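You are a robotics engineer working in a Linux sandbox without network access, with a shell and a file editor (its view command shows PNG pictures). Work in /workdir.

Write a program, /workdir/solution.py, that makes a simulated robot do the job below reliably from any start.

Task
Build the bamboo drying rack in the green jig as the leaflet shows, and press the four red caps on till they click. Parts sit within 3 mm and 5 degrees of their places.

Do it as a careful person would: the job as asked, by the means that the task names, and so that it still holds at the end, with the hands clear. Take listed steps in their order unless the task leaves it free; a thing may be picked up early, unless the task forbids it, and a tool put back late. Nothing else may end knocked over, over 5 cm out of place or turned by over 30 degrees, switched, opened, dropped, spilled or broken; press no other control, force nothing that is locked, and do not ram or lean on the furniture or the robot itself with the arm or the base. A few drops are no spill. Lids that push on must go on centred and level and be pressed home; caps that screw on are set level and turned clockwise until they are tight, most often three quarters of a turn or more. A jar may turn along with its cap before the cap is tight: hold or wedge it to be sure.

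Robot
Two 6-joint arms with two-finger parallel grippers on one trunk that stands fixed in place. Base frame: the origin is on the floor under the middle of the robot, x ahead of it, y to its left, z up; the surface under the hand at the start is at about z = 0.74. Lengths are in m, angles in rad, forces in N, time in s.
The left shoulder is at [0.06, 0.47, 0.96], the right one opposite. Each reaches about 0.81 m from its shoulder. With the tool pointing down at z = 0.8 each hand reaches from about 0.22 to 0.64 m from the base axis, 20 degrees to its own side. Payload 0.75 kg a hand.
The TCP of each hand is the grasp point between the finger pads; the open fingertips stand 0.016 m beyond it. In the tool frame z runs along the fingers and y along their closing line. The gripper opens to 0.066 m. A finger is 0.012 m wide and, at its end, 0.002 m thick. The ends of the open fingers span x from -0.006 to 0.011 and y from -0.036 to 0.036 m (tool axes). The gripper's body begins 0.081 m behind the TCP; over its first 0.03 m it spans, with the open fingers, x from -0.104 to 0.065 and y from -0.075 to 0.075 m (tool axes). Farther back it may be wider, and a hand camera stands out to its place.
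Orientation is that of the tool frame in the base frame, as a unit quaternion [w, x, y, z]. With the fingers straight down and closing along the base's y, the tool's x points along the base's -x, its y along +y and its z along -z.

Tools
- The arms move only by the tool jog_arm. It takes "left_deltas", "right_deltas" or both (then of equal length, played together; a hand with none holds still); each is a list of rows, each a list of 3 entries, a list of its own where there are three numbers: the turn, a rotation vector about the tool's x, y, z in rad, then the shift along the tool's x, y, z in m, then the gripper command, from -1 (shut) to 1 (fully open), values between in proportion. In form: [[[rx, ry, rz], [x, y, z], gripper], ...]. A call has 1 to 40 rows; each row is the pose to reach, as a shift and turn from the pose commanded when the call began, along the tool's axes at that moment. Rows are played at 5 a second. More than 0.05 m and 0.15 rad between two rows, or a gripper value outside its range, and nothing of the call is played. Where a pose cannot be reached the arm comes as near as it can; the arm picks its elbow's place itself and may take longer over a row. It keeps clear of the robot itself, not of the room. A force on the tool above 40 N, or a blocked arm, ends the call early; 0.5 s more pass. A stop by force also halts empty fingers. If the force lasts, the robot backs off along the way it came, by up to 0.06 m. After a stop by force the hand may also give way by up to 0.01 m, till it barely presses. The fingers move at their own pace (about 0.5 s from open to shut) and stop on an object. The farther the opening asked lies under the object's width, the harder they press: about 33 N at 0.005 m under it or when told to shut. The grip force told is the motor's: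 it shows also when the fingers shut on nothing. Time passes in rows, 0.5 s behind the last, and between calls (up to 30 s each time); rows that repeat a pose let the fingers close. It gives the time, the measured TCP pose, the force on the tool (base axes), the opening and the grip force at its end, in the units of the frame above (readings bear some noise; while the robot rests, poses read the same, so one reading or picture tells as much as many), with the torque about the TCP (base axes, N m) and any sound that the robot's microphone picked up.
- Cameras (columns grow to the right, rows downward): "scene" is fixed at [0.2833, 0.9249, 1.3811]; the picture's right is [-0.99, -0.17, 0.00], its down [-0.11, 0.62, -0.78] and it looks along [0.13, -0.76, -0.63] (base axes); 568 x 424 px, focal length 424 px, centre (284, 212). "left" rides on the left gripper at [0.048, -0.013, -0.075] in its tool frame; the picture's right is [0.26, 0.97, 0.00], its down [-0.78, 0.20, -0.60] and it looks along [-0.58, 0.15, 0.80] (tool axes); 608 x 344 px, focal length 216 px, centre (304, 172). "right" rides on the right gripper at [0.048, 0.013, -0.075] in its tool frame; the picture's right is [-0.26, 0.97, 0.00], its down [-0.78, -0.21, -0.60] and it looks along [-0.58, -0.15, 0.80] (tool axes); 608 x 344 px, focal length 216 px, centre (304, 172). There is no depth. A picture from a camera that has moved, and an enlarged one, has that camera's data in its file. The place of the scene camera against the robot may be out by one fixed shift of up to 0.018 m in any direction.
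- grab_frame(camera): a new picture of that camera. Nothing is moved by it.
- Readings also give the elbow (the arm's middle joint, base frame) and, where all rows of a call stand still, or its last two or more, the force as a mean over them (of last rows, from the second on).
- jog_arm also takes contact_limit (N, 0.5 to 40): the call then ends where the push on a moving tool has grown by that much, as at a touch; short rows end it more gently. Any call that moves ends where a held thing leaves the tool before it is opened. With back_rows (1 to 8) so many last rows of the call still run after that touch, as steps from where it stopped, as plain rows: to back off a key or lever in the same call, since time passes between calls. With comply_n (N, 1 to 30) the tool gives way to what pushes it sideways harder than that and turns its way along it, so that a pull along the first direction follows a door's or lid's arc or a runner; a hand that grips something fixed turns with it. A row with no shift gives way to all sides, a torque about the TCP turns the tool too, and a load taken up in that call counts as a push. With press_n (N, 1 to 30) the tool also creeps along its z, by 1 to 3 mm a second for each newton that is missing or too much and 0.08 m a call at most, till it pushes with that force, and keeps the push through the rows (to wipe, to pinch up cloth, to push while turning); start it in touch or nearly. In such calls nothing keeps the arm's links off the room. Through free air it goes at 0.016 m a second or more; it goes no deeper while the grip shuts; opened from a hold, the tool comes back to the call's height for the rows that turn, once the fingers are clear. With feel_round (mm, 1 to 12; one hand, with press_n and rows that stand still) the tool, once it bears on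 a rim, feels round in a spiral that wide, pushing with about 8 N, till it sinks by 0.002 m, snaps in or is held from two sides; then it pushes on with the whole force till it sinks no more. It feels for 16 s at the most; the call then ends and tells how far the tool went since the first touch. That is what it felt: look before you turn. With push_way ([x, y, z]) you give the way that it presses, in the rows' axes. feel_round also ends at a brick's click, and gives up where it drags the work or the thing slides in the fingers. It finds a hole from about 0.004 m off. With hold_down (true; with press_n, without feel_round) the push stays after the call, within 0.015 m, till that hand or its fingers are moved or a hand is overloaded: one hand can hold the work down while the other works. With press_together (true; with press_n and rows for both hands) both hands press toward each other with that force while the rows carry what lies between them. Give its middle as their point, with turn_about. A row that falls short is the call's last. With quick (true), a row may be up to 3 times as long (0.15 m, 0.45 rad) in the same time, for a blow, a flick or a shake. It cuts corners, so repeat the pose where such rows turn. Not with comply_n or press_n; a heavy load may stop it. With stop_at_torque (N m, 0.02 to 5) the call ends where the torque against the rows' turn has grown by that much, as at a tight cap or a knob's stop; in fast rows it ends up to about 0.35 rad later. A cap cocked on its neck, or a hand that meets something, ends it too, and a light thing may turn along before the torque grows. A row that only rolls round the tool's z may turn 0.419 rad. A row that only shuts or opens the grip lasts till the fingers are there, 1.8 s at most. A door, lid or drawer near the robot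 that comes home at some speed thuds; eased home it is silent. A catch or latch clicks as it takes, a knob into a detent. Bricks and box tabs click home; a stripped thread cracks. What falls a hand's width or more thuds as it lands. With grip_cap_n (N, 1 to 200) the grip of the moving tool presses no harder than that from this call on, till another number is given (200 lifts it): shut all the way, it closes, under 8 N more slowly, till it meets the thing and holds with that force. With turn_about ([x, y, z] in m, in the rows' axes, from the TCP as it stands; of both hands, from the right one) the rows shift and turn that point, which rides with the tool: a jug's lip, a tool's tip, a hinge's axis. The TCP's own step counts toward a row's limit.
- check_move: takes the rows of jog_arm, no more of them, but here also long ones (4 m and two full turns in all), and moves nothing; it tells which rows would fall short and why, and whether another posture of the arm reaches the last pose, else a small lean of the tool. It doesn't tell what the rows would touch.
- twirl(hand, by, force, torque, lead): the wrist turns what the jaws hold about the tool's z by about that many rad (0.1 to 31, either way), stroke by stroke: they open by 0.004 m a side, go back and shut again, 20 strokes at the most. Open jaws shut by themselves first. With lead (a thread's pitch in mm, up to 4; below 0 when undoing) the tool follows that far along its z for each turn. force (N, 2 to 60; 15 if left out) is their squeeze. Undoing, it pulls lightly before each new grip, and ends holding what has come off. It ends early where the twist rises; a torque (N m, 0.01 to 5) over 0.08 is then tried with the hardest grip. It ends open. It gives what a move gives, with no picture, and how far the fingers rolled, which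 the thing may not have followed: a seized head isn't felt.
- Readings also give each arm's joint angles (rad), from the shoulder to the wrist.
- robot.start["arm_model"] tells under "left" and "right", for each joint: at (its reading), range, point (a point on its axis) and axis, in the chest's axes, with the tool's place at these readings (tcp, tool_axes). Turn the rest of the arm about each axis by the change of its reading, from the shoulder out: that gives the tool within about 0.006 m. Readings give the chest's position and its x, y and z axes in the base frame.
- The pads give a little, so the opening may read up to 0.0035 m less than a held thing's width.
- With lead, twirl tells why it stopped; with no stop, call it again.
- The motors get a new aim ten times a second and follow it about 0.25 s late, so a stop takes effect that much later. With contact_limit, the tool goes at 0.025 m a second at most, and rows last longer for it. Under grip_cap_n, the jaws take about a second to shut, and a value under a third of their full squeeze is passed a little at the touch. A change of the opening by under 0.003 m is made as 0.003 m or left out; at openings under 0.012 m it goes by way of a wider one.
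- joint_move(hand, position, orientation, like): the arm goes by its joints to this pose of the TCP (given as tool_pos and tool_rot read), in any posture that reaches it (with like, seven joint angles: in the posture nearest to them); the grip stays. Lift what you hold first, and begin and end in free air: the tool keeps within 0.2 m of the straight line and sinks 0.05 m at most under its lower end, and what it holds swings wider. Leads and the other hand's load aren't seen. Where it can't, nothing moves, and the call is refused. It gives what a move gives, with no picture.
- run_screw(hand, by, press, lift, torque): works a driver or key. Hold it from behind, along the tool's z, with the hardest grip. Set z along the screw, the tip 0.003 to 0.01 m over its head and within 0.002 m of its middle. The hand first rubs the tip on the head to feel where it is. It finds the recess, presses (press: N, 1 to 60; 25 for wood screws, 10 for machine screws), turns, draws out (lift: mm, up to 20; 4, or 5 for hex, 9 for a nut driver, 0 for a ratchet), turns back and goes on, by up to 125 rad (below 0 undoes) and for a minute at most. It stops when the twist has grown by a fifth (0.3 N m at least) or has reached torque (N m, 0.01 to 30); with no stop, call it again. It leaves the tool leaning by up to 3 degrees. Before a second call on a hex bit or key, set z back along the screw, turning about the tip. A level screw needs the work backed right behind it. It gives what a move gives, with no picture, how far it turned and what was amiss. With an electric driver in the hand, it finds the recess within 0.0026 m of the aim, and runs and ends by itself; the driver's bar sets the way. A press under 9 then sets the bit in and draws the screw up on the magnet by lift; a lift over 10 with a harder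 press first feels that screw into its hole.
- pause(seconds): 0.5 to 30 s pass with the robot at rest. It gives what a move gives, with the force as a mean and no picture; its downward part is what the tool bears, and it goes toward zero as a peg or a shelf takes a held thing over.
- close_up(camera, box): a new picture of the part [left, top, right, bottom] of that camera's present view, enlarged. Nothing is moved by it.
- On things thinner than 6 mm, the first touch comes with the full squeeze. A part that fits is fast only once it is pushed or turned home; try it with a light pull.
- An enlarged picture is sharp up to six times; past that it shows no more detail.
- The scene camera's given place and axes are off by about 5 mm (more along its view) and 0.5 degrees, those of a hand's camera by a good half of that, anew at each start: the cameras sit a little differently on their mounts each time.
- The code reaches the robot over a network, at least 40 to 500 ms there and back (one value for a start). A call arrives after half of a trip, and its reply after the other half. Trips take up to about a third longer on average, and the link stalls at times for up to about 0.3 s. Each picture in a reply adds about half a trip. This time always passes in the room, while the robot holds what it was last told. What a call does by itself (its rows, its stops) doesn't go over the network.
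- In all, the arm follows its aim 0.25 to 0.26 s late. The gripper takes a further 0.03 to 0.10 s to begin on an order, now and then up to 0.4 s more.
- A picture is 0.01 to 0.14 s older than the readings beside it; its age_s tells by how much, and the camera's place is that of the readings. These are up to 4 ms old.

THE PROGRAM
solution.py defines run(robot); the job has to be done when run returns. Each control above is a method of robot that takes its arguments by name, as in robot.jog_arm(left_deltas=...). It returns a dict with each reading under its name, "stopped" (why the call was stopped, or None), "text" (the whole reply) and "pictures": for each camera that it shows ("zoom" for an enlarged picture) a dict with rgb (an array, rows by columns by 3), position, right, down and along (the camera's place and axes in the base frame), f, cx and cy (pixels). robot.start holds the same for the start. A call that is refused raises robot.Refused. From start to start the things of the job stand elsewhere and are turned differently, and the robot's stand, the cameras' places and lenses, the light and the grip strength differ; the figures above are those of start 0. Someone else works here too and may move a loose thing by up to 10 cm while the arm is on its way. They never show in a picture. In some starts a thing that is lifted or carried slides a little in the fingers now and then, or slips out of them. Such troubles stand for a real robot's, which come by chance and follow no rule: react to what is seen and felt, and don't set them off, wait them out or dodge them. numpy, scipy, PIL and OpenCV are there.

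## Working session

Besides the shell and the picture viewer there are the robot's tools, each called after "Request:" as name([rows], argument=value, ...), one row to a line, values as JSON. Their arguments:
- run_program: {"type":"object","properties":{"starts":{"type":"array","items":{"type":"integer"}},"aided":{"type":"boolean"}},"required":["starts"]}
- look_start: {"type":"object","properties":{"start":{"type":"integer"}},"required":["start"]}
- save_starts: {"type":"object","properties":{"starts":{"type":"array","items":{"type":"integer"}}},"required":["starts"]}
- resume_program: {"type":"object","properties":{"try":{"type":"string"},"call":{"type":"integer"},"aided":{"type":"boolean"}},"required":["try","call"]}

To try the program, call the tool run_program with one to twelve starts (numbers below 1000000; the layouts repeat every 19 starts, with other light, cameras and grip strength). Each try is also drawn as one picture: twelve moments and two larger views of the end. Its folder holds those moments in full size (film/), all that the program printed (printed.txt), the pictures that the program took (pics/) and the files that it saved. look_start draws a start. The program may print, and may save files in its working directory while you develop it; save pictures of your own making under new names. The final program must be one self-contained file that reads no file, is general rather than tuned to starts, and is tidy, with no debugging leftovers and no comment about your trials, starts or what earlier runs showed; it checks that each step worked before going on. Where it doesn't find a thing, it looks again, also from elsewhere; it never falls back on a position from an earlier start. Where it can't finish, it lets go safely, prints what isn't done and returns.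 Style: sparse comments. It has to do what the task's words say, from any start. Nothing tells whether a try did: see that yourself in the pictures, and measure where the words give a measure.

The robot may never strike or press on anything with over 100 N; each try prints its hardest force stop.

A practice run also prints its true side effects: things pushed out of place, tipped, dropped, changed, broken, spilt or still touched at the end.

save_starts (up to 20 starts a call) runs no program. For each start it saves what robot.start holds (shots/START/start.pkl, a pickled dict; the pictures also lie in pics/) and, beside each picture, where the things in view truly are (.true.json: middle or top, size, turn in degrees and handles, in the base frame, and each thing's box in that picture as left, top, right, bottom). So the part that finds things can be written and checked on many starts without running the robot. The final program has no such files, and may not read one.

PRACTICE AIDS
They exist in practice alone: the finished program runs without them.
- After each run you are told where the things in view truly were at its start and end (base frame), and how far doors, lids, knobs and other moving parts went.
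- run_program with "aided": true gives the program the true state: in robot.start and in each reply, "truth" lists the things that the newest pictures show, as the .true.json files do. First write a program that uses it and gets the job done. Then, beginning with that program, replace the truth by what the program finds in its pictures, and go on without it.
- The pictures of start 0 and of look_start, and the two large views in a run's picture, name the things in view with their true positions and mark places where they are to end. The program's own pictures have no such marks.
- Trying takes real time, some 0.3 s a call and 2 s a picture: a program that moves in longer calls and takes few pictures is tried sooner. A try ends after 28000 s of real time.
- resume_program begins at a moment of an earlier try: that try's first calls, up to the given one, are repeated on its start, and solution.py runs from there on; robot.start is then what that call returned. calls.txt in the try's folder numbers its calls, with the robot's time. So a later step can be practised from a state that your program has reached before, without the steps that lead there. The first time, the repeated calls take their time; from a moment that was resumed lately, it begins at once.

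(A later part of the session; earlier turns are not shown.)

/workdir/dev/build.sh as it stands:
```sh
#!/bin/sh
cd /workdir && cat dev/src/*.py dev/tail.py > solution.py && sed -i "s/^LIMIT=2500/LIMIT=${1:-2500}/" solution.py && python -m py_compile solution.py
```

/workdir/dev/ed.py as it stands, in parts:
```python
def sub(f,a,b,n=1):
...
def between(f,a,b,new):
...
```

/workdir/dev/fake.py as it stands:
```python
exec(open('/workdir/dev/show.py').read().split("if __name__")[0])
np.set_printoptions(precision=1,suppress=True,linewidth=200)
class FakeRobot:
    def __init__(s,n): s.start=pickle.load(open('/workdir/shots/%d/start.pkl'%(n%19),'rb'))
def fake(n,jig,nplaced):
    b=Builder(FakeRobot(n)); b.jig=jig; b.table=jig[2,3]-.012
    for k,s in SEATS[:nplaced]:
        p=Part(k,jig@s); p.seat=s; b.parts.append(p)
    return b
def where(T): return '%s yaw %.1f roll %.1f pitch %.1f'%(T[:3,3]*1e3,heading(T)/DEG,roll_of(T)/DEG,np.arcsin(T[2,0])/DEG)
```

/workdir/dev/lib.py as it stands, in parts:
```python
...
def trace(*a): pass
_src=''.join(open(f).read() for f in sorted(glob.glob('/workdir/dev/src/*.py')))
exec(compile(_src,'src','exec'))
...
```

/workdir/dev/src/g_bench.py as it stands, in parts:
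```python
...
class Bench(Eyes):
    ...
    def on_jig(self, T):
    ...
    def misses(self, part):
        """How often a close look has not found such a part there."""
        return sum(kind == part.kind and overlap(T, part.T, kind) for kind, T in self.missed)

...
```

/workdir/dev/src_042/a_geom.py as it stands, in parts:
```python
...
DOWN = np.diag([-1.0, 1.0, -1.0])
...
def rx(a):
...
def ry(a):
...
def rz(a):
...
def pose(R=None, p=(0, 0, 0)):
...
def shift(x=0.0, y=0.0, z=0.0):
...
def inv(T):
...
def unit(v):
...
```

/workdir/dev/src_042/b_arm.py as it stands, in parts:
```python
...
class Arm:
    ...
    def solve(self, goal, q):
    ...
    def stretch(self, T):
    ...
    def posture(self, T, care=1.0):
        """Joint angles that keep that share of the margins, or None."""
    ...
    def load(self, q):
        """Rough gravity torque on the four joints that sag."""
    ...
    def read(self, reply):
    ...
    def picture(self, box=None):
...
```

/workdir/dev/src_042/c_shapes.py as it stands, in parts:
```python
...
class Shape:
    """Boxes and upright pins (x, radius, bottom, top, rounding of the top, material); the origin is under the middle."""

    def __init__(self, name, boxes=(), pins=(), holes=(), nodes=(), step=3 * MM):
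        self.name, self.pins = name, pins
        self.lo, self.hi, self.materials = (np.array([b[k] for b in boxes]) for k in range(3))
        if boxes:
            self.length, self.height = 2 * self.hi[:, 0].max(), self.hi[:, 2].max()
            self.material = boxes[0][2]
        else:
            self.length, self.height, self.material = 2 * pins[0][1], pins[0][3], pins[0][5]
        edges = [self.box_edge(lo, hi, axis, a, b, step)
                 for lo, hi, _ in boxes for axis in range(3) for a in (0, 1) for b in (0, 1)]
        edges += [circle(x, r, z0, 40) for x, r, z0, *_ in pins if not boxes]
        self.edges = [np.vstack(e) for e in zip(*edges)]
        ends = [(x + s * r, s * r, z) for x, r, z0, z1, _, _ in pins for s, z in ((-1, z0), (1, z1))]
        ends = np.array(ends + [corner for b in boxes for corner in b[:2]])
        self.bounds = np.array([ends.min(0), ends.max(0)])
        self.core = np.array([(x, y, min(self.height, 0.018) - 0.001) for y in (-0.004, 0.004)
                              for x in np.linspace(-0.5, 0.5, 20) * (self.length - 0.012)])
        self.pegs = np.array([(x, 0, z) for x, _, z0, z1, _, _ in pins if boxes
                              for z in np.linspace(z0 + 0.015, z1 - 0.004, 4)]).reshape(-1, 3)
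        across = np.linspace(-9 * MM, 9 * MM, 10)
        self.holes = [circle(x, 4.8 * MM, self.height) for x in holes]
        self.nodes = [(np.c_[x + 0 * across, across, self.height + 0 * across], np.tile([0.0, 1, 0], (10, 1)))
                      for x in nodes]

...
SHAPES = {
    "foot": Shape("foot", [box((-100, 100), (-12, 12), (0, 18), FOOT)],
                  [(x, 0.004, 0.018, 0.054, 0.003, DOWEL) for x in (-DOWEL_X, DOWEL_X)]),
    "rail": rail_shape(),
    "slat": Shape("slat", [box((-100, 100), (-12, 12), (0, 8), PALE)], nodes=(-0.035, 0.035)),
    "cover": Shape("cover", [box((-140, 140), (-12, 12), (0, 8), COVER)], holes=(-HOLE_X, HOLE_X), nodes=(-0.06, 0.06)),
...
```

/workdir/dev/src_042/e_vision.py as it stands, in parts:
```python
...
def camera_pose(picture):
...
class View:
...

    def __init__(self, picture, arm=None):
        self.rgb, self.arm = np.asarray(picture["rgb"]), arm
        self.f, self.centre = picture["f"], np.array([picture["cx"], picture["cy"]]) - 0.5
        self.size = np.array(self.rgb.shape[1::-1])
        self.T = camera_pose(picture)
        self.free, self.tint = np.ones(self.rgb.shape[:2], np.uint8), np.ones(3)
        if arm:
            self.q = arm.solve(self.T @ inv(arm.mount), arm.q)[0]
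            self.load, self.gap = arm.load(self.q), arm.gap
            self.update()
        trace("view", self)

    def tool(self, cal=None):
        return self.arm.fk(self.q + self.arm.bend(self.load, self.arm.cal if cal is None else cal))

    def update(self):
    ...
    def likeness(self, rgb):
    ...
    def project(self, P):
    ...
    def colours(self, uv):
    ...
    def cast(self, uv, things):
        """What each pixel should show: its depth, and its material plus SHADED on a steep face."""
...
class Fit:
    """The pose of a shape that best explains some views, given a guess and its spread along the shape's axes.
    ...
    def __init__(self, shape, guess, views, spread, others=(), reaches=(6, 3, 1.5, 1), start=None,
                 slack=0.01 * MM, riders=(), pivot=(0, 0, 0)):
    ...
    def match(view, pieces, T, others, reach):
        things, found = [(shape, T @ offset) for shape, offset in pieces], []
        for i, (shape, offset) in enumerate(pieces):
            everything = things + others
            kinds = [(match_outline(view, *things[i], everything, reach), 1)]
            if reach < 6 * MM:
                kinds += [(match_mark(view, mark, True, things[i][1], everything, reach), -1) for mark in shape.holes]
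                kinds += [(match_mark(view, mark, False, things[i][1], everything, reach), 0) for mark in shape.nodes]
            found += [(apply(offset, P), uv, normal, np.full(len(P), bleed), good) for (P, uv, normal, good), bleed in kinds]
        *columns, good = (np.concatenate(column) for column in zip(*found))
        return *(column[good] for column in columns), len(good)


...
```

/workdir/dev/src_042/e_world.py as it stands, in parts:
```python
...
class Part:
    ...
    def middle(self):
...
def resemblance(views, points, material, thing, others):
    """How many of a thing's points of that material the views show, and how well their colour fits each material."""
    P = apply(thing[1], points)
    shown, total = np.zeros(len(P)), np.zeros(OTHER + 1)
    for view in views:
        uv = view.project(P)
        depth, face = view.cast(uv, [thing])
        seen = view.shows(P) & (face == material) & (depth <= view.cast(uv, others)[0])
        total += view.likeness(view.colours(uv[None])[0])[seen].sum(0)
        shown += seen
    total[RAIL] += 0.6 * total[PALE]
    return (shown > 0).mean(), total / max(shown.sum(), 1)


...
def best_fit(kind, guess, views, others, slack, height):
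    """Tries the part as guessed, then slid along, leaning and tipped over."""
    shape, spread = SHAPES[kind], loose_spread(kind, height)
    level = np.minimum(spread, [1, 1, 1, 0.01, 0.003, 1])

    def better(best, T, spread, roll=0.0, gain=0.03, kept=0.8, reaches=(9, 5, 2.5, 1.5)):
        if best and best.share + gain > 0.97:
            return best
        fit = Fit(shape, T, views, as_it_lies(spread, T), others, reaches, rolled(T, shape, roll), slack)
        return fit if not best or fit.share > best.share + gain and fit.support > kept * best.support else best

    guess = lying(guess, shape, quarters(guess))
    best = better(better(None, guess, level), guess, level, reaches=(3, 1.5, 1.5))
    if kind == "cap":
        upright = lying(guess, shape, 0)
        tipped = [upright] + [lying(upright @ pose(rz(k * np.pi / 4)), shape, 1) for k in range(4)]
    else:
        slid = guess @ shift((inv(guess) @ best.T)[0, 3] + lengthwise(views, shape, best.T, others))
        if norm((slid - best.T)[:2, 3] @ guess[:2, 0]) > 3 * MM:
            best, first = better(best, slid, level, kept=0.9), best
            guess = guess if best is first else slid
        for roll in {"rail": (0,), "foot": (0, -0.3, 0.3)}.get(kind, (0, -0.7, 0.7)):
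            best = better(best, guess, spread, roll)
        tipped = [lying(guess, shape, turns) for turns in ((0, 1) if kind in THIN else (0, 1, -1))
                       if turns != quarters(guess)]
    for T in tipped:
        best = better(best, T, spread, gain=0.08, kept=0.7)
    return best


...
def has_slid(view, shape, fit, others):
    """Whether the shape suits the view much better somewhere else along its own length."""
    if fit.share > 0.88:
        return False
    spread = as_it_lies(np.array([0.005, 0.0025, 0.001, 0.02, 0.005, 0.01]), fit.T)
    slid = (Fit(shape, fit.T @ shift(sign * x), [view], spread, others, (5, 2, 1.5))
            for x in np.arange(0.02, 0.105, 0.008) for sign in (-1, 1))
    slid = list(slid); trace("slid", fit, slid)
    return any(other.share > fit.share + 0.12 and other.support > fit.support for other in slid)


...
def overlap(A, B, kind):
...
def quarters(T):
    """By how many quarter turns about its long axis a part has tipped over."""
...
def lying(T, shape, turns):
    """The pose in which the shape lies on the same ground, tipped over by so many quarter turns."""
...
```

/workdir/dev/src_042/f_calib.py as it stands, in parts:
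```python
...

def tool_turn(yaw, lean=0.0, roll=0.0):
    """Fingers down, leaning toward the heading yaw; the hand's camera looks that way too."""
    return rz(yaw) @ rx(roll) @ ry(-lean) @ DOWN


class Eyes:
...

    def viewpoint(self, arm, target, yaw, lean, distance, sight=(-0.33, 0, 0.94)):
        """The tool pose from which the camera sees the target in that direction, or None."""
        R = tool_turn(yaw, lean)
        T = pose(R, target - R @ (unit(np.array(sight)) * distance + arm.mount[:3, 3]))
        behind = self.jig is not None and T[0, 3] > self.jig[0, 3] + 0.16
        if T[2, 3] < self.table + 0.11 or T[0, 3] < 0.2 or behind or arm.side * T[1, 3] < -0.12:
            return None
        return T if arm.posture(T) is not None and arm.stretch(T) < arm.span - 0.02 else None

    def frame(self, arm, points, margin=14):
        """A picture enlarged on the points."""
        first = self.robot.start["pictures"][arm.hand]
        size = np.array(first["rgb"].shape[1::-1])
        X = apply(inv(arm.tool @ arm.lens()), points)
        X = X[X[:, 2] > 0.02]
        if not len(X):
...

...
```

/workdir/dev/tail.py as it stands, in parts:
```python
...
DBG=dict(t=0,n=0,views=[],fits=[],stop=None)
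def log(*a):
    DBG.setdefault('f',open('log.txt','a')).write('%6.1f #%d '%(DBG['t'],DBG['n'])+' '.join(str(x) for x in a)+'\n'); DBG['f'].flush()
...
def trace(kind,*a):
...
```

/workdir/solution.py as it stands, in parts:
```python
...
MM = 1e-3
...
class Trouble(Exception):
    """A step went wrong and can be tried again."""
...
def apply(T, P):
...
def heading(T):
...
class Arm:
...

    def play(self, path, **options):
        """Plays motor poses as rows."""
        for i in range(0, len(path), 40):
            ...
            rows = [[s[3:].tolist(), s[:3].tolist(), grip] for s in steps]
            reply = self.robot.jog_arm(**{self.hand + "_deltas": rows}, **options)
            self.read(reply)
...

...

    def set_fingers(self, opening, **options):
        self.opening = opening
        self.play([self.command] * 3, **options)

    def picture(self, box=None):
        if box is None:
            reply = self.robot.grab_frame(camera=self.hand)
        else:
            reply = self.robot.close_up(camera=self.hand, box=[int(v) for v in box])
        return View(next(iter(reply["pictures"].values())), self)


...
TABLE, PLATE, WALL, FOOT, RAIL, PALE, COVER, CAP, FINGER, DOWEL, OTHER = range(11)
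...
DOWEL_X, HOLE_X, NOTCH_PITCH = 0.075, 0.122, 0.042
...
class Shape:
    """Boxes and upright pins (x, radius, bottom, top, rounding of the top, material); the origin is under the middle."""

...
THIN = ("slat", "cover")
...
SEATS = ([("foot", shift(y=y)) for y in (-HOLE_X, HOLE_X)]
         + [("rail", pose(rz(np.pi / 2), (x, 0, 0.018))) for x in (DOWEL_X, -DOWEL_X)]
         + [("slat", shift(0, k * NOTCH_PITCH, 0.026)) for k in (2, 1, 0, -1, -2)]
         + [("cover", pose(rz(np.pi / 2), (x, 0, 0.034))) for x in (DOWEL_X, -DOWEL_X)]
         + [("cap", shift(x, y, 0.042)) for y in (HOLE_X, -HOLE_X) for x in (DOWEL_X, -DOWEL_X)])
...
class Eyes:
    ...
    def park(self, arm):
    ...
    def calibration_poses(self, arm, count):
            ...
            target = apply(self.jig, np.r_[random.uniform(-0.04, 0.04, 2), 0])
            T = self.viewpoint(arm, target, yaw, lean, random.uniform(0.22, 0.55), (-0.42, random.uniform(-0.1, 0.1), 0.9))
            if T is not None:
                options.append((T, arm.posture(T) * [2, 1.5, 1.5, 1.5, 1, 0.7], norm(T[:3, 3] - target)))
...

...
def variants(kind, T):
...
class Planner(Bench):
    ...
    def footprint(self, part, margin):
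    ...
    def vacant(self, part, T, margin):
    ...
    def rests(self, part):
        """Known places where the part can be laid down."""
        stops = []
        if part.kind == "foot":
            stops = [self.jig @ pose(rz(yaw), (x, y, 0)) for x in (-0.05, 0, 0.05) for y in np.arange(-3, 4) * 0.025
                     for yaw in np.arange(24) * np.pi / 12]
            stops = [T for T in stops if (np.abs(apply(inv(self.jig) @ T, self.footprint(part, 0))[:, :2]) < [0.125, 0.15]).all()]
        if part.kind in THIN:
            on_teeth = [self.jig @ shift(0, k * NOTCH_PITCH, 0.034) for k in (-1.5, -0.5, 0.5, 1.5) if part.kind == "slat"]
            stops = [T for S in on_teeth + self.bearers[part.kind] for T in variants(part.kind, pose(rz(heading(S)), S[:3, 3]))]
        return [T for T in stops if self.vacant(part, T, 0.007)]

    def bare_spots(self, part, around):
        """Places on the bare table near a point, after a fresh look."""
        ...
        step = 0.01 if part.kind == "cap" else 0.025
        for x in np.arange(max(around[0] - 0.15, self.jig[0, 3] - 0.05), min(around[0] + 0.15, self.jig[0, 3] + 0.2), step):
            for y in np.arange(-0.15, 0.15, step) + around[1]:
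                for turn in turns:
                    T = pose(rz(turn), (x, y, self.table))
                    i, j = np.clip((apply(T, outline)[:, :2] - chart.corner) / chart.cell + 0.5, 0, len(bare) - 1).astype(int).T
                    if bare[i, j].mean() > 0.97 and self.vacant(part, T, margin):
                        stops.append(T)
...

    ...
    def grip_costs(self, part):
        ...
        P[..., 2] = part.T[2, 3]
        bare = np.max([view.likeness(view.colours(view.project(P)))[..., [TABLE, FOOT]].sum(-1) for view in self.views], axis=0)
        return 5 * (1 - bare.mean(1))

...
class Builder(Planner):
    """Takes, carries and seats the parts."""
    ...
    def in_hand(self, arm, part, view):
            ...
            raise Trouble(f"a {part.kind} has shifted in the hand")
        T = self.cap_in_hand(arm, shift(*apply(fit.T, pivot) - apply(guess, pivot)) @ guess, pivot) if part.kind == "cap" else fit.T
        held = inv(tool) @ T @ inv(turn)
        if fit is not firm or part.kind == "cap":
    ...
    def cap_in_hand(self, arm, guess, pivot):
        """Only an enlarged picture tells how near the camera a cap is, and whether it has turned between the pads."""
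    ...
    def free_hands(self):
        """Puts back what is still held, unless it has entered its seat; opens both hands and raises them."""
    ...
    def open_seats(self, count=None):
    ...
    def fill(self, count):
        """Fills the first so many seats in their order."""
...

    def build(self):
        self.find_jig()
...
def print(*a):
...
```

```bash
cd /workdir; python - <<'E'
exec(open('dev/ed.py').read())
EV='/workdir/dev/src/e_vision.py'; EW='/workdir/dev/src/e_world.py'
sub('g_','''        """How often a close look has not found such a part there."""
        return sum(kind == part.kind and overlap(T, part.T, kind) for kind, T in self.missed)''','''        """How often a close look has found no such part at that place on the table."""
        return sum(kind == part.kind and overlap(T, part.T, kind) and not self.on_jig(T) for kind, T in self.missed)''')
sub(EW,'''    slid = (Fit(shape, fit.T @ shift(sign * x), [view], spread, others, (5, 2, 1.5))
            for x in np.arange(0.02, 0.105, 0.008) for sign in (-1, 1))
    slid = list(slid); trace("slid", fit, slid)
''','''    slid = [Fit(shape, fit.T @ shift(sign * x), [view], spread, others, (5, 2, 1.5))
            for x in np.arange(0.02, 0.105, 0.008) for sign in (-1, 1)]
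    trace("slid", fit, slid)
''')
between(EV,'    def __init__(self, picture, arm=None):','    def tool(self, cal=None):','''    def __init__(self, picture, arm):
        self.rgb, self.arm = np.asarray(picture["rgb"]), arm
        self.f, self.centre = picture["f"], np.array([picture["cx"], picture["cy"]]) - 0.5
        self.size = np.array(self.rgb.shape[1::-1])
        self.q = arm.solve(camera_pose(picture) @ inv(arm.mount), arm.q)[0]
        self.load, self.gap = arm.load(self.q), arm.gap
        self.update()
        trace("view", self)

''')
# shape names are for the dev tail only
sub('c_','def __init__(self, name, boxes=()','def __init__(self, boxes=()')
sub('c_','        self.name, self.pins = name, pins\n','        self.pins = pins\n')
for n in ('jig','rail','foot','slat','cover','cap'): sub('c_','Shape("%s", '%n,'Shape(')
s=open('dev/tail.py').read()
if 'JIG.name' not in s:
    s=s.replace("def log(*a):","JIG.name='jig'\nfor _k,_s in SHAPES.items(): _s.name=_k\ndef log(*a):",1); open('dev/tail.py','w').write(s)
sub('f_','''def tool_turn(yaw, lean=0.0, roll=0.0):''','''def tool_turn(yaw, lean):''')
sub('f_','rz(yaw) @ rx(roll) @ ry(-lean) @ DOWN','rz(yaw) @ ry(-lean) @ DOWN')
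between('f_','    def viewpoint(self','    def frame(self','''    def viewpoint(self, arm, target, yaw, lean, distance, sight):
        """The tool pose from which the camera sees the target in that direction, or None."""
        R = tool_turn(yaw, lean)
        T = pose(R, target - R @ (unit(np.array(sight)) * distance + arm.mount[:3, 3]))
        if T[2, 3] < self.table + 0.11 or not 0.2 < T[0, 3] < self.jig[0, 3] + 0.16 or arm.side * T[1, 3] < -0.12:
            return None
        return T if arm.posture(T) is not None and arm.stretch(T) < arm.span - 0.02 else None

''')
E
grep -n "tool_turn(\|View(\|Refused\|\.name" dev/src/*.py; python -m pyflakes --version; python -m flake8 --version; python -m pycodestyle --version; awk 'length>120{print FILENAME": "FNR": "length}' dev/src/*.py
```

```text
dev/src/b_arm.py:234:        return View(next(iter(reply["pictures"].values())), self)
dev/src/f_calib.py:7:def tool_turn(yaw, lean):
dev/src/f_calib.py:42:        R = tool_turn(yaw, lean)
dev/src/g_bench.py:4:LOOK_ROTATIONS = np.array([tool_turn(*turn) for turn in LOOK_TURNS])
dev/src/h_plan.py:26:    R = tool_turn(yaw, lean)
dev/src/i_build.py:553:    except (Trouble, Missing, robot.Refused) as trouble:
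dev/src/c_shapes.py: 23: 121
dev/src/e_vision.py: 224: 125
dev/src/e_world.py: 47: 123
dev/src/f_calib.py: 137: 123
dev/src/h_plan.py: 163: 130
dev/src/h_plan.py: 165: 123
dev/src/h_plan.py: 166: 128
dev/src/h_plan.py: 179: 124
dev/src/h_plan.py: 183: 128
dev/src/h_plan.py: 243: 128
dev/src/i_build.py: 226: 132
python3.13: No module named pyflakes
python3.13: No module named flake8
python3.13: No module named pycodestyle
```

```bash
cd /workdir; python - <<'E'
exec(open('dev/ed.py').read())
EV='/workdir/dev/src/e_vision.py'; EW='/workdir/dev/src/e_world.py'
sub('c_','"""Boxes and upright pins (x, radius, bottom, top, rounding of the top, material); the origin is under the middle."""',
 '"""Boxes and upright pins (x, radius, bottom, top, rounding, material), with the origin under their middle."""')
sub(EV,'''            found += [(apply(offset, P), uv, normal, np.full(len(P), bleed), good) for (P, uv, normal, good), bleed in kinds]
''','''            for (P, uv, normal, good), bleed in kinds:
                found.append((apply(offset, P), uv, normal, np.full(len(P), bleed), good))
''')
sub(EW,'''        uv = view.project(P)
        in_front = view.cast(uv.reshape(-1, 2), others)[0].reshape(len(steps), -1) > apply(inv(view.T), P)[..., 2] - 2 * MM
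''','''        uv, depth = view.project(P), apply(inv(view.T), P)[..., 2]
        in_front = view.cast(uv.reshape(-1, 2), others)[0].reshape(depth.shape) > depth - 2 * MM
''')
sub(EW,'''        tipped = [lying(guess, shape, turns) for turns in ((0, 1) if kind in THIN else (0, 1, -1))
                       if turns != quarters(guess)]''','''        tipped = [lying(guess, shape, turns) for turns in ((0, 1) if kind in THIN else (0, 1, -1))
                  if turns != quarters(guess)]''')
sub('f_','''            T = self.viewpoint(arm, target, yaw, lean, random.uniform(0.22, 0.55), (-0.42, random.uniform(-0.1, 0.1), 0.9))
''','''            distance, sight = random.uniform(0.22, 0.55), (-0.42, random.uniform(-0.1, 0.1), 0.9)
            T = self.viewpoint(arm, target, yaw, lean, distance, sight)
''')
between('h_','        stops = []\n        if part.kind == "foot":','        return [T for T in stops if self.vacant(part, T, 0.007)]','''        stops = []
        if part.kind == "foot":
            on_plate = [pose(rz(yaw), (x, y, 0)) for x in (-0.05, 0, 0.05) for y in np.arange(-3, 4) * 0.025
                        for yaw in np.arange(24) * np.pi / 12]
            outline = self.footprint(part, 0)
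            stops = [self.jig @ T for T in on_plate if (np.abs(apply(T, outline)[:, :2]) < [0.125, 0.15]).all()]
        if part.kind in THIN:
            on_teeth = [self.jig @ shift(0, k * NOTCH_PITCH, 0.034) for k in (-1.5, -0.5, 0.5, 1.5)]
            stops = [T for S in on_teeth * (part.kind == "slat") + self.bearers[part.kind]
                     for T in variants(part.kind, pose(rz(heading(S)), S[:3, 3]))]
''')
sub('h_','''        for x in np.arange(max(around[0] - 0.15, self.jig[0, 3] - 0.05), min(around[0] + 0.15, self.jig[0, 3] + 0.2), step):
''','''        near, far = max(around[0] - 0.15, self.jig[0, 3] - 0.05), min(around[0] + 0.15, self.jig[0, 3] + 0.2)
        for x in np.arange(near, far, step):
''')
sub('h_','''                    i, j = np.clip((apply(T, outline)[:, :2] - chart.corner) / chart.cell + 0.5, 0, len(bare) - 1).astype(int).T
''','''                    cells = (apply(T, outline)[:, :2] - chart.corner) / chart.cell + 0.5
                    i, j = np.clip(cells, 0, len(bare) - 1).astype(int).T
''')
sub('h_','''        bare = np.max([view.likeness(view.colours(view.project(P)))[..., [TABLE, FOOT]].sum(-1) for view in self.views], axis=0)
        return 5 * (1 - bare.mean(1))''','''        bare = [view.likeness(view.colours(view.project(P)))[..., [TABLE, FOOT]].sum(-1) for view in self.views]
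        return 5 * (1 - np.max(bare, axis=0).mean(1))''')
sub('i_','''        T = self.cap_in_hand(arm, shift(*apply(fit.T, pivot) - apply(guess, pivot)) @ guess, pivot) if part.kind == "cap" else fit.T
''','''        T = fit.T
        if part.kind == "cap":
            T = self.cap_in_hand(arm, shift(*apply(T, pivot) - apply(guess, pivot)) @ guess, pivot)
''')
# refused calls are troubles
sub('b_','''    def play(self, path, **options):
        """Plays motor poses as rows."""''','''    def call(self, control, **arguments):
        try:
            return getattr(self.robot, control)(**arguments)
        except self.robot.Refused as refusal:
            raise Trouble(f"{control} was refused ({refusal})") from refusal

    def play(self, path):
        """Plays motor poses as rows."""''')
sub('b_','''reply = self.robot.jog_arm(**{self.hand + "_deltas": rows}, **options)''','''reply = self.call("jog_arm", **{self.hand + "_deltas": rows})''')
sub('b_','''    def set_fingers(self, opening, **options):
        self.opening = opening
        self.play([self.command] * 3, **options)''','''    def set_fingers(self, opening):
        self.opening = opening
        self.play([self.command] * 3)''')
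sub('b_','self.robot.grab_frame(camera=self.hand)','self.call("grab_frame", camera=self.hand)')
sub('b_','self.robot.close_up(camera=self.hand, box=','self.call("close_up", camera=self.hand, box=')
between('i_','    def build(self):',None,'''    def persist(self, action):
        for _ in range(3):
            try:
                return action()
            except Trouble as trouble:
                print(f"Trouble: {trouble}.")
                self.free_hands()
        return action()

    def build(self):
        for action in (self.find_jig, self.calibrate, self.survey, self.fetch_ahead):
            self.persist(action)
        for count in (sum(kind in ("foot", "rail", "slat") for kind, _ in SEATS), len(SEATS)):
            for self.play in np.array([1.3, 1.6, 1.9, 2.2]) * MM:
                self.fill(count)
                self.persist(self.review)
                if not self.open_seats(count):
                    break
        self.fill(len(SEATS))


def run(robot):
    builder = Builder(robot)
    try:
        builder.build()
    except (Trouble, Missing, ValueError) as trouble:
        print(f"Stopped: {trouble}.")
        builder.free_hands()
    for arm in builder.arms.values():
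        with suppress(Trouble):
            builder.park(arm)
    left = [kind for kind, _ in builder.open_seats()]
    print(f"Not in place: {', '.join(left)}." if left else "The rack is built.")
''')
E
grep -n "options\|set_fingers(.*,\|\.play(.*=" dev/src/*.py | grep -v calib; awk 'length>120{print FILENAME": "FNR": "length}' dev/src/*.py
cat > dev/final.py <<'E'
"""Writes the final solution.py: the sources without trace calls."""
import glob,re,ast,sys
s=''.join(open(f).read() for f in sorted(glob.glob('/workdir/dev/src/*.py')))
s=''.join(l for l in s.splitlines(True) if not re.match(r'\s*trace\(',l))
s=re.sub(r'\n{4,}','\n\n\n',s)
s=re.sub(r'(\S)\n\n(# -----)',r'\1\n\n\n\2',s)
assert 'trace' not in s
tree=ast.parse(s)
# unused names
for fn in ast.walk(tree):
    if isinstance(fn,ast.FunctionDef):
        st={n.id for n in ast.walk(fn) if isinstance(n,ast.Name) and isinstance(n.ctx,ast.Store)}|{a.arg for a in fn.args.args}
        ld={n.id for n in ast.walk(fn) if isinstance(n,ast.Name) and isinstance(n.ctx,ast.Load)}
        u=st-ld-{'_','self'}
        if u: print('unused in',fn.name,u)
words=re.findall(r'\w+',s)
from collections import Counter
c=Counter(words)
print('once:',[n.name for n in ast.walk(tree) if isinstance(n,(ast.FunctionDef,ast.ClassDef)) and c[n.name]<2],
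      [t.id for n in tree.body if isinstance(n,ast.Assign) for t in ast.walk(n) if isinstance(t,ast.Name) and c[t.id]<2],
      [n.attr for n in ast.walk(tree) if isinstance(n,ast.Attribute) and isinstance(n.ctx,ast.Store) and c[n.attr]<2])
open(sys.argv[1] if len(sys.argv)>1 else '/workdir/solution.py','w').write(s)
print(s.count('\n'),'lines')
E
python dev/final.py /tmp/final.py; dev/build.sh
```

```text
dev/src/b_arm.py:231:    def set_fingers(self, opening):Traceback (most recent call last):
  File "/workdir/dev/final.py", line 7, in <module>
    assert 'trace' not in s
           ^^^^^^^^^^^^^^^^
AssertionError
```

```bash
cd /workdir; grep -n "trace" dev/src/*.py | grep -v "^\S*\s*trace(" ; sed -i "s/assert 'trace' not in s/assert not re.search(r'(?<!np.)trace',s)/" dev/final.py; python dev/final.py /tmp/final.py; dev/build.sh; cat dev/t_plan.py | head -40
```

```text
dev/src/a_geom.py:34:    angle = np.arctan2(norm(s), (np.trace(R) - 1) / 2)
once: ['run'] [] []
2173 lines
exec(open('/workdir/dev/fake.py').read())
import json,time
def layout(n):
    th={}
    for f in glob.glob('/workdir/shots/%d/pics/*.true.json'%n):
        for t in json.load(open(f))['things']: th[(t['name'],tuple(t['centre']))]=t
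    cr=[k[1] for k in th if k[0].startswith('red cracker')]
    c=np.array(cr[0][:2] if cr else (.36,-.425))
    return pose(None,np.r_[c+[.05,.54],.752]),[truth_pose(t) for t in th.values() if t['name'] in KIND],c
def run_layout(n,rng=None):
    jig,parts,cr=layout(n); b=fake(n,jig,0)
    b.parts=[Part(k,T) for k,T in parts]
    b.bearers={k:[p.T for p in b.loose(k) if p.T[2,3]>b.table+.01] for k in THIN}
    clutter=[p.T for p in b.parts if p.kind in THIN and p.T[2,3]>b.table+.004]
    class C:
        def __init__(s,corner,size,z,cell): s.c=RealChart(corner,size,z,cell); s.corner,s.cell=s.c.corner,cell
        def add(s,v): pass
        def evidence(s,*m):
            P=s.c.points; e=np.ones(P.shape[:2],np.float32)
            for T in clutter:
                L=np.abs(apply(inv(T),P)); e[(np.abs(L[...,0]-.065)<.012)&(L[...,1]<.022)]=-1
            e[(np.abs(P[...,0]-cr[0])<.1)&(P[...,1]<cr[1]+.04)]=-1
            return e
    globals()['Chart']=C; b.look_down=lambda *a,**k:None
    out=[]
    for part in b.loose('cap'):
        if not b.carry(part,part.T,variants('cap',part.T),later=True):
            way=b.detour(part,jig@SEATS[-1][1],0.0)
            out.append('fetch(%.2f,%.2f)'%tuple(part.T[:2,3])+('FAIL' if way is None else '%s%.0f'%(way.arm.hand[0],np.arccos(-way.grip[2,2])/DEG)))
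            if way: part.T=way.end; out.append('>(%.3f,%.3f)'%tuple(way.end[:2,3]))
    for kind,seat in SEATS:
        if not b.loose(kind): continue
        target=b.target(kind,seat); s=kind[:2]+':'
        for hop in range(4):
            way,part=b.choose(kind,target)
            if rng is not None and hop==0:
                for _ in range(20):
                    a=rng.uniform(0,6.3); T=shift(*rng.uniform(.03,.1)*np.array([np.cos(a),np.sin(a)]))@part.T; T[2,3]=b.table
                    if b.vacant(part,T,.01) and min(norm(T[:2,3]-r.shoulder[:2]) for r in b.arms.values())<.72: part.T=T; break
                way=b.direct(part,target)
```

Request:
run_program(starts=[61,65,67,71,72,75], aided=true)

```text
start 61: the program ran to its end; ended at 1408 s after 944 calls; force stops 0; side effects: none; picture: runs/043_start61/film.png
truly, at the start (base frame, m): dowelled foot middle [0.622, 0.372, 0.767], turned -3.0 degrees; notched rail middle [0.477, 0.518, 0.748], turned 7.0 degrees; green cover strip middle [0.469, 0.644, 0.756], turned 0.0 degrees; dowelled foot middle [0.602, 0.133, 0.767], turned 6.0 degrees; notched rail middle [0.447, 0.585, 0.748], turned -1.0 degrees; green cover strip middle [0.435, 0.693, 0.756], turned 0.0 degrees; bamboo slat middle [0.397, 0.1, 0.756], turned -1.0 degrees; bamboo slat middle [0.38, 0.057, 0.756], turned 0.0 degrees; bamboo slat middle [0.421, 0.005, 0.756], turned -5.0 degrees; bamboo slat middle [0.387, -0.063, 0.756], turned -2.0 degrees; bamboo slat middle [0.397, -0.124, 0.756], turned 2.0 degrees; dowel cap middle [0.533, 0.082, 0.749], turned -139.0 degrees; dowel cap middle [0.583, -0.139, 0.749], turned -25.0 degrees; dowel cap middle [0.561, 0.295, 0.749], turned -66.0 degrees; dowel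 cap middle [0.602, -0.017, 0.749], turned 176.0 degrees; red cracker pack middle [0.36, -0.225, 0.75], turned -2.0 degrees
truly, at the end (base frame, m): dowelled foot middle [0.41, 0.193, 0.779], turned 90.0 degrees; notched rail middle [0.485, 0.315, 0.778], turned -90.0 degrees; green cover strip middle [0.485, 0.315, 0.79], turned -90.0 degrees; dowelled foot middle [0.411, 0.437, 0.779], turned -90.0 degrees; notched rail middle [0.335, 0.315, 0.778], turned -90.0 degrees; green cover strip middle [0.335, 0.315, 0.79], turned -90.0 degrees; bamboo slat middle [0.411, 0.399, 0.782], turned 0.0 degrees; bamboo slat middle [0.411, 0.357, 0.782], turned 0.0 degrees; bamboo slat middle [0.411, 0.315, 0.782], turned 0.0 degrees; bamboo slat middle [0.411, 0.273, 0.782], turned 0.0 degrees; bamboo slat middle [0.41, 0.23, 0.782], turned 0.0 degrees; dowel cap middle [0.336, 0.437, 0.803], turned -82.0 degrees; dowel cap middle [0.335, 0.193, 0.803], turned 34.0 degrees; dowel cap middle [0.486, 0.437, 0.803], turned -28.0 degrees; dowel cap middle [0.485, 0.193, 0.803], turned 130.0 degrees; noodle cracker box right front ear middle [0.324, -0.466, 0.741], turned to -0.0 degrees (shut 90.0, open 0.0)
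truly, parts that move: noodle cracker box right front ear turns from 90 (shut) to 0 (open) degrees: -0 at the start, -0 to -0 on the way, -0 at the end; noodle cracker box front wall turns from 90 (shut) to 0 (open) degrees: -0 at the start, -0 to -0 on the way, -0 at the end
1408 The rack is built.
cpu 93

start 65: the program ran to its end; ended at 1448 s after 980 calls; force stops 0; side effects: none; picture: runs/043_start65/film.png
truly, at the start (base frame, m): dowelled foot middle [0.629, 0.348, 0.767], turned 4.0 degrees; notched rail middle [0.469, 0.52, 0.748], turned 6.0 degrees; green cover strip middle [0.433, 0.648, 0.756], turned 1.0 degrees; dowelled foot middle [0.578, 0.003, 0.767], turned 28.0 degrees; notched rail middle [0.46, 0.574, 0.748], turned 0.0 degrees; green cover strip middle [0.469, 0.726, 0.75], turned 0.0 degrees; bamboo slat middle [0.405, 0.108, 0.756], turned 0.0 degrees; bamboo slat middle [0.405, 0.054, 0.756], turned 0.0 degrees; bamboo slat middle [0.405, 0.0, 0.756], turned 0.0 degrees; bamboo slat middle [0.391, -0.055, 0.756], turned 7.0 degrees; bamboo slat middle [0.405, -0.108, 0.756], turned 0.0 degrees; dowel cap middle [0.404, 0.146, 0.749], turned 91.0 degrees; dowel cap middle [0.634, 0.17, 0.749], turned -1.0 degrees; dowel cap middle [0.323, -0.163, 0.749], turned 75.0 degrees; dowel cap middle [0.548, -0.171, 0.749], turned 88.0 degrees; red cracker pack middle [0.36, -0.225, 0.75], turned -2.0 degrees
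truly, at the end (base frame, m): dowelled foot middle [0.411, 0.194, 0.779], turned 90.0 degrees; notched rail middle [0.335, 0.316, 0.778], turned -90.0 degrees; green cover strip middle [0.485, 0.316, 0.79], turned -90.0 degrees; dowelled foot middle [0.409, 0.438, 0.779], turned 90.0 degrees; notched rail middle [0.485, 0.316, 0.778], turned -90.0 degrees; green cover strip middle [0.334, 0.316, 0.79], turned -90.0 degrees; bamboo slat middle [0.409, 0.4, 0.782], turned 0.0 degrees; bamboo slat middle [0.409, 0.358, 0.782], turned 0.0 degrees; bamboo slat middle [0.411, 0.316, 0.782], turned 0.0 degrees; bamboo slat middle [0.41, 0.274, 0.782], turned 0.0 degrees; bamboo slat middle [0.41, 0.232, 0.782], turned 0.0 degrees; dowel cap middle [0.484, 0.438, 0.803], turned -167.0 degrees; dowel cap middle [0.334, 0.438, 0.803], turned 80.0 degrees; dowel cap middle [0.486, 0.194, 0.803], turned 73.0 degrees; dowel cap middle [0.336, 0.194, 0.803], turned 69.0 degrees; noodle cracker box right front ear middle [0.324, -0.466, 0.741], turned to -0.0 degrees (shut 90.0, open 0.0)
truly, parts that move: noodle cracker box right front ear turns from 90 (shut) to 0 (open) degrees: -0 at the start, -0 to -0 on the way, -0 at the end; noodle cracker box front wall turns from 90 (shut) to 0 (open) degrees: -0 at the start, -0 to -0 on the way, -0 at the end
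333 Trouble: a rail has been moved.
1448 The rack is built.
cpu 108

start 67: the program ran to its end; ended at 1460 s after 922 calls; force stops 0; side effects: none; picture: runs/043_start67/film.png
truly, at the start (base frame, m): dowelled foot middle [0.449, 0.424, 0.767], turned 99.0 degrees; notched rail middle [0.412, 0.361, 0.748], turned 1.0 degrees; green cover strip middle [0.466, 0.493, 0.756], turned 4.0 degrees; dowelled foot middle [0.564, -0.044, 0.767], turned -8.0 degrees; notched rail middle [0.638, 0.348, 0.748], turned 89.0 degrees; green cover strip middle [0.412, 0.581, 0.751], turned 8.0 degrees; bamboo slat middle [0.422, -0.057, 0.756], turned 0.0 degrees; bamboo slat middle [0.405, -0.096, 0.756], turned 0.0 degrees; bamboo slat middle [0.388, -0.153, 0.756], turned 2.0 degrees; bamboo slat middle [0.41, -0.205, 0.756], turned -5.0 degrees; bamboo slat middle [0.417, -0.298, 0.751], turned -7.0 degrees; dowel cap middle [0.382, -0.015, 0.749], turned 179.0 degrees; dowel cap middle [0.57, -0.191, 0.749], turned -26.0 degrees; dowel cap middle [0.619, -0.12, 0.749], turned -156.0 degrees; dowel cap middle [0.627, -0.227, 0.749], turned -23.0 degrees; red cracker pack middle [0.36, -0.375, 0.75], turned -2.0 degrees
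truly, at the end (base frame, m): dowelled foot middle [0.41, 0.044, 0.779], turned 90.0 degrees; notched rail middle [0.485, 0.165, 0.778], turned -90.0 degrees; green cover strip middle [0.466, 0.493, 0.756], turned 4.0 degrees; dowelled foot middle [0.409, 0.288, 0.779], turned 90.0 degrees; notched rail middle [0.335, 0.165, 0.778], turned 90.0 degrees; green cover strip middle [0.412, 0.581, 0.751], turned 8.0 degrees; bamboo slat middle [0.41, 0.249, 0.782], turned 0.0 degrees; bamboo slat middle [0.408, -0.093, 0.756], turned 0.0 degrees; bamboo slat middle [0.388, -0.153, 0.756], turned 2.0 degrees; bamboo slat middle [0.41, -0.205, 0.756], turned -5.0 degrees; bamboo slat middle [0.417, -0.298, 0.751], turned -7.0 degrees; dowel cap middle [0.382, -0.015, 0.749], turned 179.0 degrees; dowel cap middle [0.57, -0.191, 0.749], turned -26.0 degrees; dowel cap middle [0.619, -0.12, 0.749], turned -156.0 degrees; dowel cap middle [0.627, -0.227, 0.749], turned -23.0 degrees; yellow cracker pack middle [0.36, -0.465, 0.75], turned 2.0 degrees
718 Trouble: the right arm stopped.
1456 Stopped: a slat could not be seated.
1460 Not in place: slat, slat, slat, slat, cover, cover, cap, cap, cap, cap.
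cpu 86

start 71: the program ran to its end; ended at 2115 s after 1212 calls; force stops 0; side effects: none; picture: runs/043_start71/film.png
truly, at the start (base frame, m): dowelled foot middle [0.601, 0.177, 0.767], turned 8.0 degrees; notched rail middle [0.426, 0.308, 0.748], turned -1.0 degrees; green cover strip middle [0.435, 0.441, 0.756], turned 5.0 degrees; dowelled foot middle [0.596, -0.067, 0.767], turned -1.0 degrees; notched rail middle [0.509, 0.367, 0.748], turned -175.0 degrees; green cover strip middle [0.435, 0.493, 0.756], turned 0.0 degrees; bamboo slat middle [0.405, -0.092, 0.756], turned 0.0 degrees; bamboo slat middle [0.432, -0.154, 0.756], turned -1.0 degrees; bamboo slat middle [0.515, -0.204, 0.753], turned -2.0 degrees; bamboo slat middle [0.383, -0.251, 0.756], turned 2.0 degrees; bamboo slat middle [0.368, -0.34, 0.75], turned 0.0 degrees; dowel cap middle [0.745, -0.265, 0.749], turned 154.0 degrees; dowel cap middle [0.675, -0.294, 0.749], turned -38.0 degrees; dowel cap middle [0.546, 0.017, 0.749], turned -129.0 degrees; dowel cap middle [0.584, -0.247, 0.749], turned -62.0 degrees; red cracker pack middle [0.36, -0.425, 0.75], turned -2.0 degrees
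truly, at the end (base frame, m): dowelled foot middle [0.409, -0.008, 0.779], turned 90.0 degrees; notched rail middle [0.334, 0.115, 0.778], turned -90.0 degrees; green cover strip middle [0.334, 0.115, 0.79], turned -90.0 degrees; dowelled foot middle [0.409, 0.237, 0.779], turned 90.0 degrees; notched rail middle [0.485, 0.115, 0.778], turned 90.0 degrees; green cover strip middle [0.484, 0.114, 0.79], turned -90.0 degrees; bamboo slat middle [0.411, 0.199, 0.782], turned 0.0 degrees; bamboo slat middle [0.411, 0.157, 0.782], turned 0.0 degrees; bamboo slat middle [0.41, 0.115, 0.782], turned 0.0 degrees; bamboo slat middle [0.409, 0.073, 0.782], turned 180.0 degrees; bamboo slat middle [0.411, 0.031, 0.782], turned 0.0 degrees; dowel cap middle [0.334, -0.008, 0.803], turned 152.0 degrees; dowel cap middle [0.484, -0.008, 0.803], turned 17.0 degrees; dowel cap middle [0.484, 0.237, 0.803], turned -60.0 degrees; dowel cap middle [0.334, 0.237, 0.803], turned -19.0 degrees; yellow cracker pack middle [0.36, -0.515, 0.75], turned 2.0 degrees
2114 The rack is built.
cpu 106

start 72: the program ran to its end; ended at 1454 s after 1109 calls; force stops 0; side effects: none; picture: runs/043_start72/film.png
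truly, at the start (base frame, m): dowelled foot middle [0.603, 0.366, 0.767], turned 162.0 degrees; notched rail middle [0.441, 0.52, 0.748], turned 6.0 degrees; green cover strip middle [0.436, 0.641, 0.756], turned -3.0 degrees; dowelled foot middle [0.607, 0.035, 0.767], turned -5.0 degrees; notched rail middle [0.458, 0.588, 0.748], turned 1.0 degrees; green cover strip middle [0.44, 0.727, 0.75], turned 0.0 degrees; bamboo slat middle [0.398, 0.113, 0.756], turned -5.0 degrees; bamboo slat middle [0.415, 0.051, 0.756], turned 0.0 degrees; bamboo slat middle [0.413, 0.003, 0.756], turned 2.0 degrees; bamboo slat middle [0.408, -0.065, 0.756], turned 2.0 degrees; bamboo slat middle [0.379, -0.125, 0.756], turned -6.0 degrees; dowel cap middle [0.557, 0.132, 0.749], turned 35.0 degrees; dowel cap middle [0.513, -0.167, 0.749], turned 14.0 degrees; dowel cap middle [0.707, 0.145, 0.749], turned 84.0 degrees; dowel cap middle [0.546, 0.054, 0.749], turned -53.0 degrees; red cracker pack middle [0.36, -0.225, 0.75], turned -2.0 degrees
truly, at the end (base frame, m): dowelled foot middle [0.41, 0.193, 0.779], turned 90.0 degrees; notched rail middle [0.485, 0.315, 0.778], turned -90.0 degrees; green cover strip middle [0.485, 0.315, 0.79], turned -89.0 degrees; dowelled foot middle [0.409, 0.437, 0.779], turned -90.0 degrees; notched rail middle [0.335, 0.314, 0.778], turned -90.0 degrees; green cover strip middle [0.334, 0.315, 0.79], turned 90.0 degrees; bamboo slat middle [0.41, 0.398, 0.782], turned 0.0 degrees; bamboo slat middle [0.41, 0.356, 0.782], turned 0.0 degrees; bamboo slat middle [0.41, 0.315, 0.782], turned 0.0 degrees; bamboo slat middle [0.41, 0.272, 0.782], turned 0.0 degrees; bamboo slat middle [0.41, 0.231, 0.782], turned 0.0 degrees; dowel cap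 middle [0.334, 0.437, 0.803], turned 67.0 degrees; dowel cap middle [0.335, 0.193, 0.803], turned 112.0 degrees; dowel cap middle [0.484, 0.437, 0.803], turned 80.0 degrees; dowel cap middle [0.485, 0.193, 0.803], turned -33.0 degrees; noodle cracker box right front ear middle [0.324, -0.466, 0.741], turned to -0.0 degrees (shut 90.0, open 0.0)
truly, parts that move: noodle cracker box right front ear turns from 90 (shut) to 0 (open) degrees: -0 at the start, -0 to -0 on the way, -0 at the end; noodle cracker box front wall turns from 90 (shut) to 0 (open) degrees: -0 at the start, -0 to -0 on the way, -0 at the end
1025 Trouble: the left arm stopped.
1454 The rack is built.
cpu 112

start 75: the program ran to its end; ended at 1542 s after 1150 calls; force stops 0; side effects: none; picture: runs/043_start75/film.png
truly, at the start (base frame, m): dowelled foot middle [0.679, 0.225, 0.767], turned -9.0 degrees; notched rail middle [0.455, 0.362, 0.748], turned -5.0 degrees; green cover strip middle [0.482, 0.47, 0.756], turned -4.0 degrees; dowelled foot middle [0.609, -0.055, 0.767], turned -4.0 degrees; notched rail middle [0.48, 0.417, 0.748], turned -1.0 degrees; green cover strip middle [0.511, 0.584, 0.744], turned -6.0 degrees; bamboo slat middle [0.439, -0.039, 0.756], turned -6.0 degrees; bamboo slat middle [0.441, -0.092, 0.756], turned 2.0 degrees; bamboo slat middle [0.449, -0.149, 0.756], turned 2.0 degrees; bamboo slat middle [0.479, -0.202, 0.756], turned 0.0 degrees; bamboo slat middle [0.47, -0.267, 0.756], turned 1.0 degrees; dowel cap middle [0.653, 0.089, 0.749], turned 77.0 degrees; dowel cap middle [0.63, -0.321, 0.749], turned -66.0 degrees; dowel cap middle [0.639, -0.372, 0.749], turned -104.0 degrees; dowel cap middle [0.716, -0.189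, 0.749], turned -35.0 degrees; red cracker pack middle [0.41, -0.375, 0.75], turned -2.0 degrees
truly, at the end (base frame, m): dowelled foot middle [0.459, 0.287, 0.779], turned 90.0 degrees; notched rail middle [0.384, 0.165, 0.778], turned -90.0 degrees; green cover strip middle [0.535, 0.164, 0.79], turned -90.0 degrees; dowelled foot middle [0.459, 0.042, 0.779], turned 90.0 degrees; notched rail middle [0.534, 0.164, 0.778], turned -90.0 degrees; green cover strip middle [0.384, 0.164, 0.79], turned -90.0 degrees; bamboo slat middle [0.459, 0.248, 0.782], turned 0.0 degrees; bamboo slat middle [0.459, 0.207, 0.782], turned 0.0 degrees; bamboo slat middle [0.46, 0.165, 0.782], turned 0.0 degrees; bamboo slat middle [0.458, 0.122, 0.782], turned 0.0 degrees; bamboo slat middle [0.46, 0.08, 0.782], turned 0.0 degrees; dowel cap middle [0.534, 0.286, 0.803], turned 98.0 degrees; dowel cap middle [0.534, 0.042, 0.803], turned -8.0 degrees; dowel cap middle [0.384, 0.042, 0.803], turned -58.0 degrees; dowel cap middle [0.384, 0.287, 0.803], turned 63.0 degrees; yellow cracker pack middle [0.41, -0.465, 0.75], turned 2.0 degrees
1542 The rack is built.
cpu 92
```

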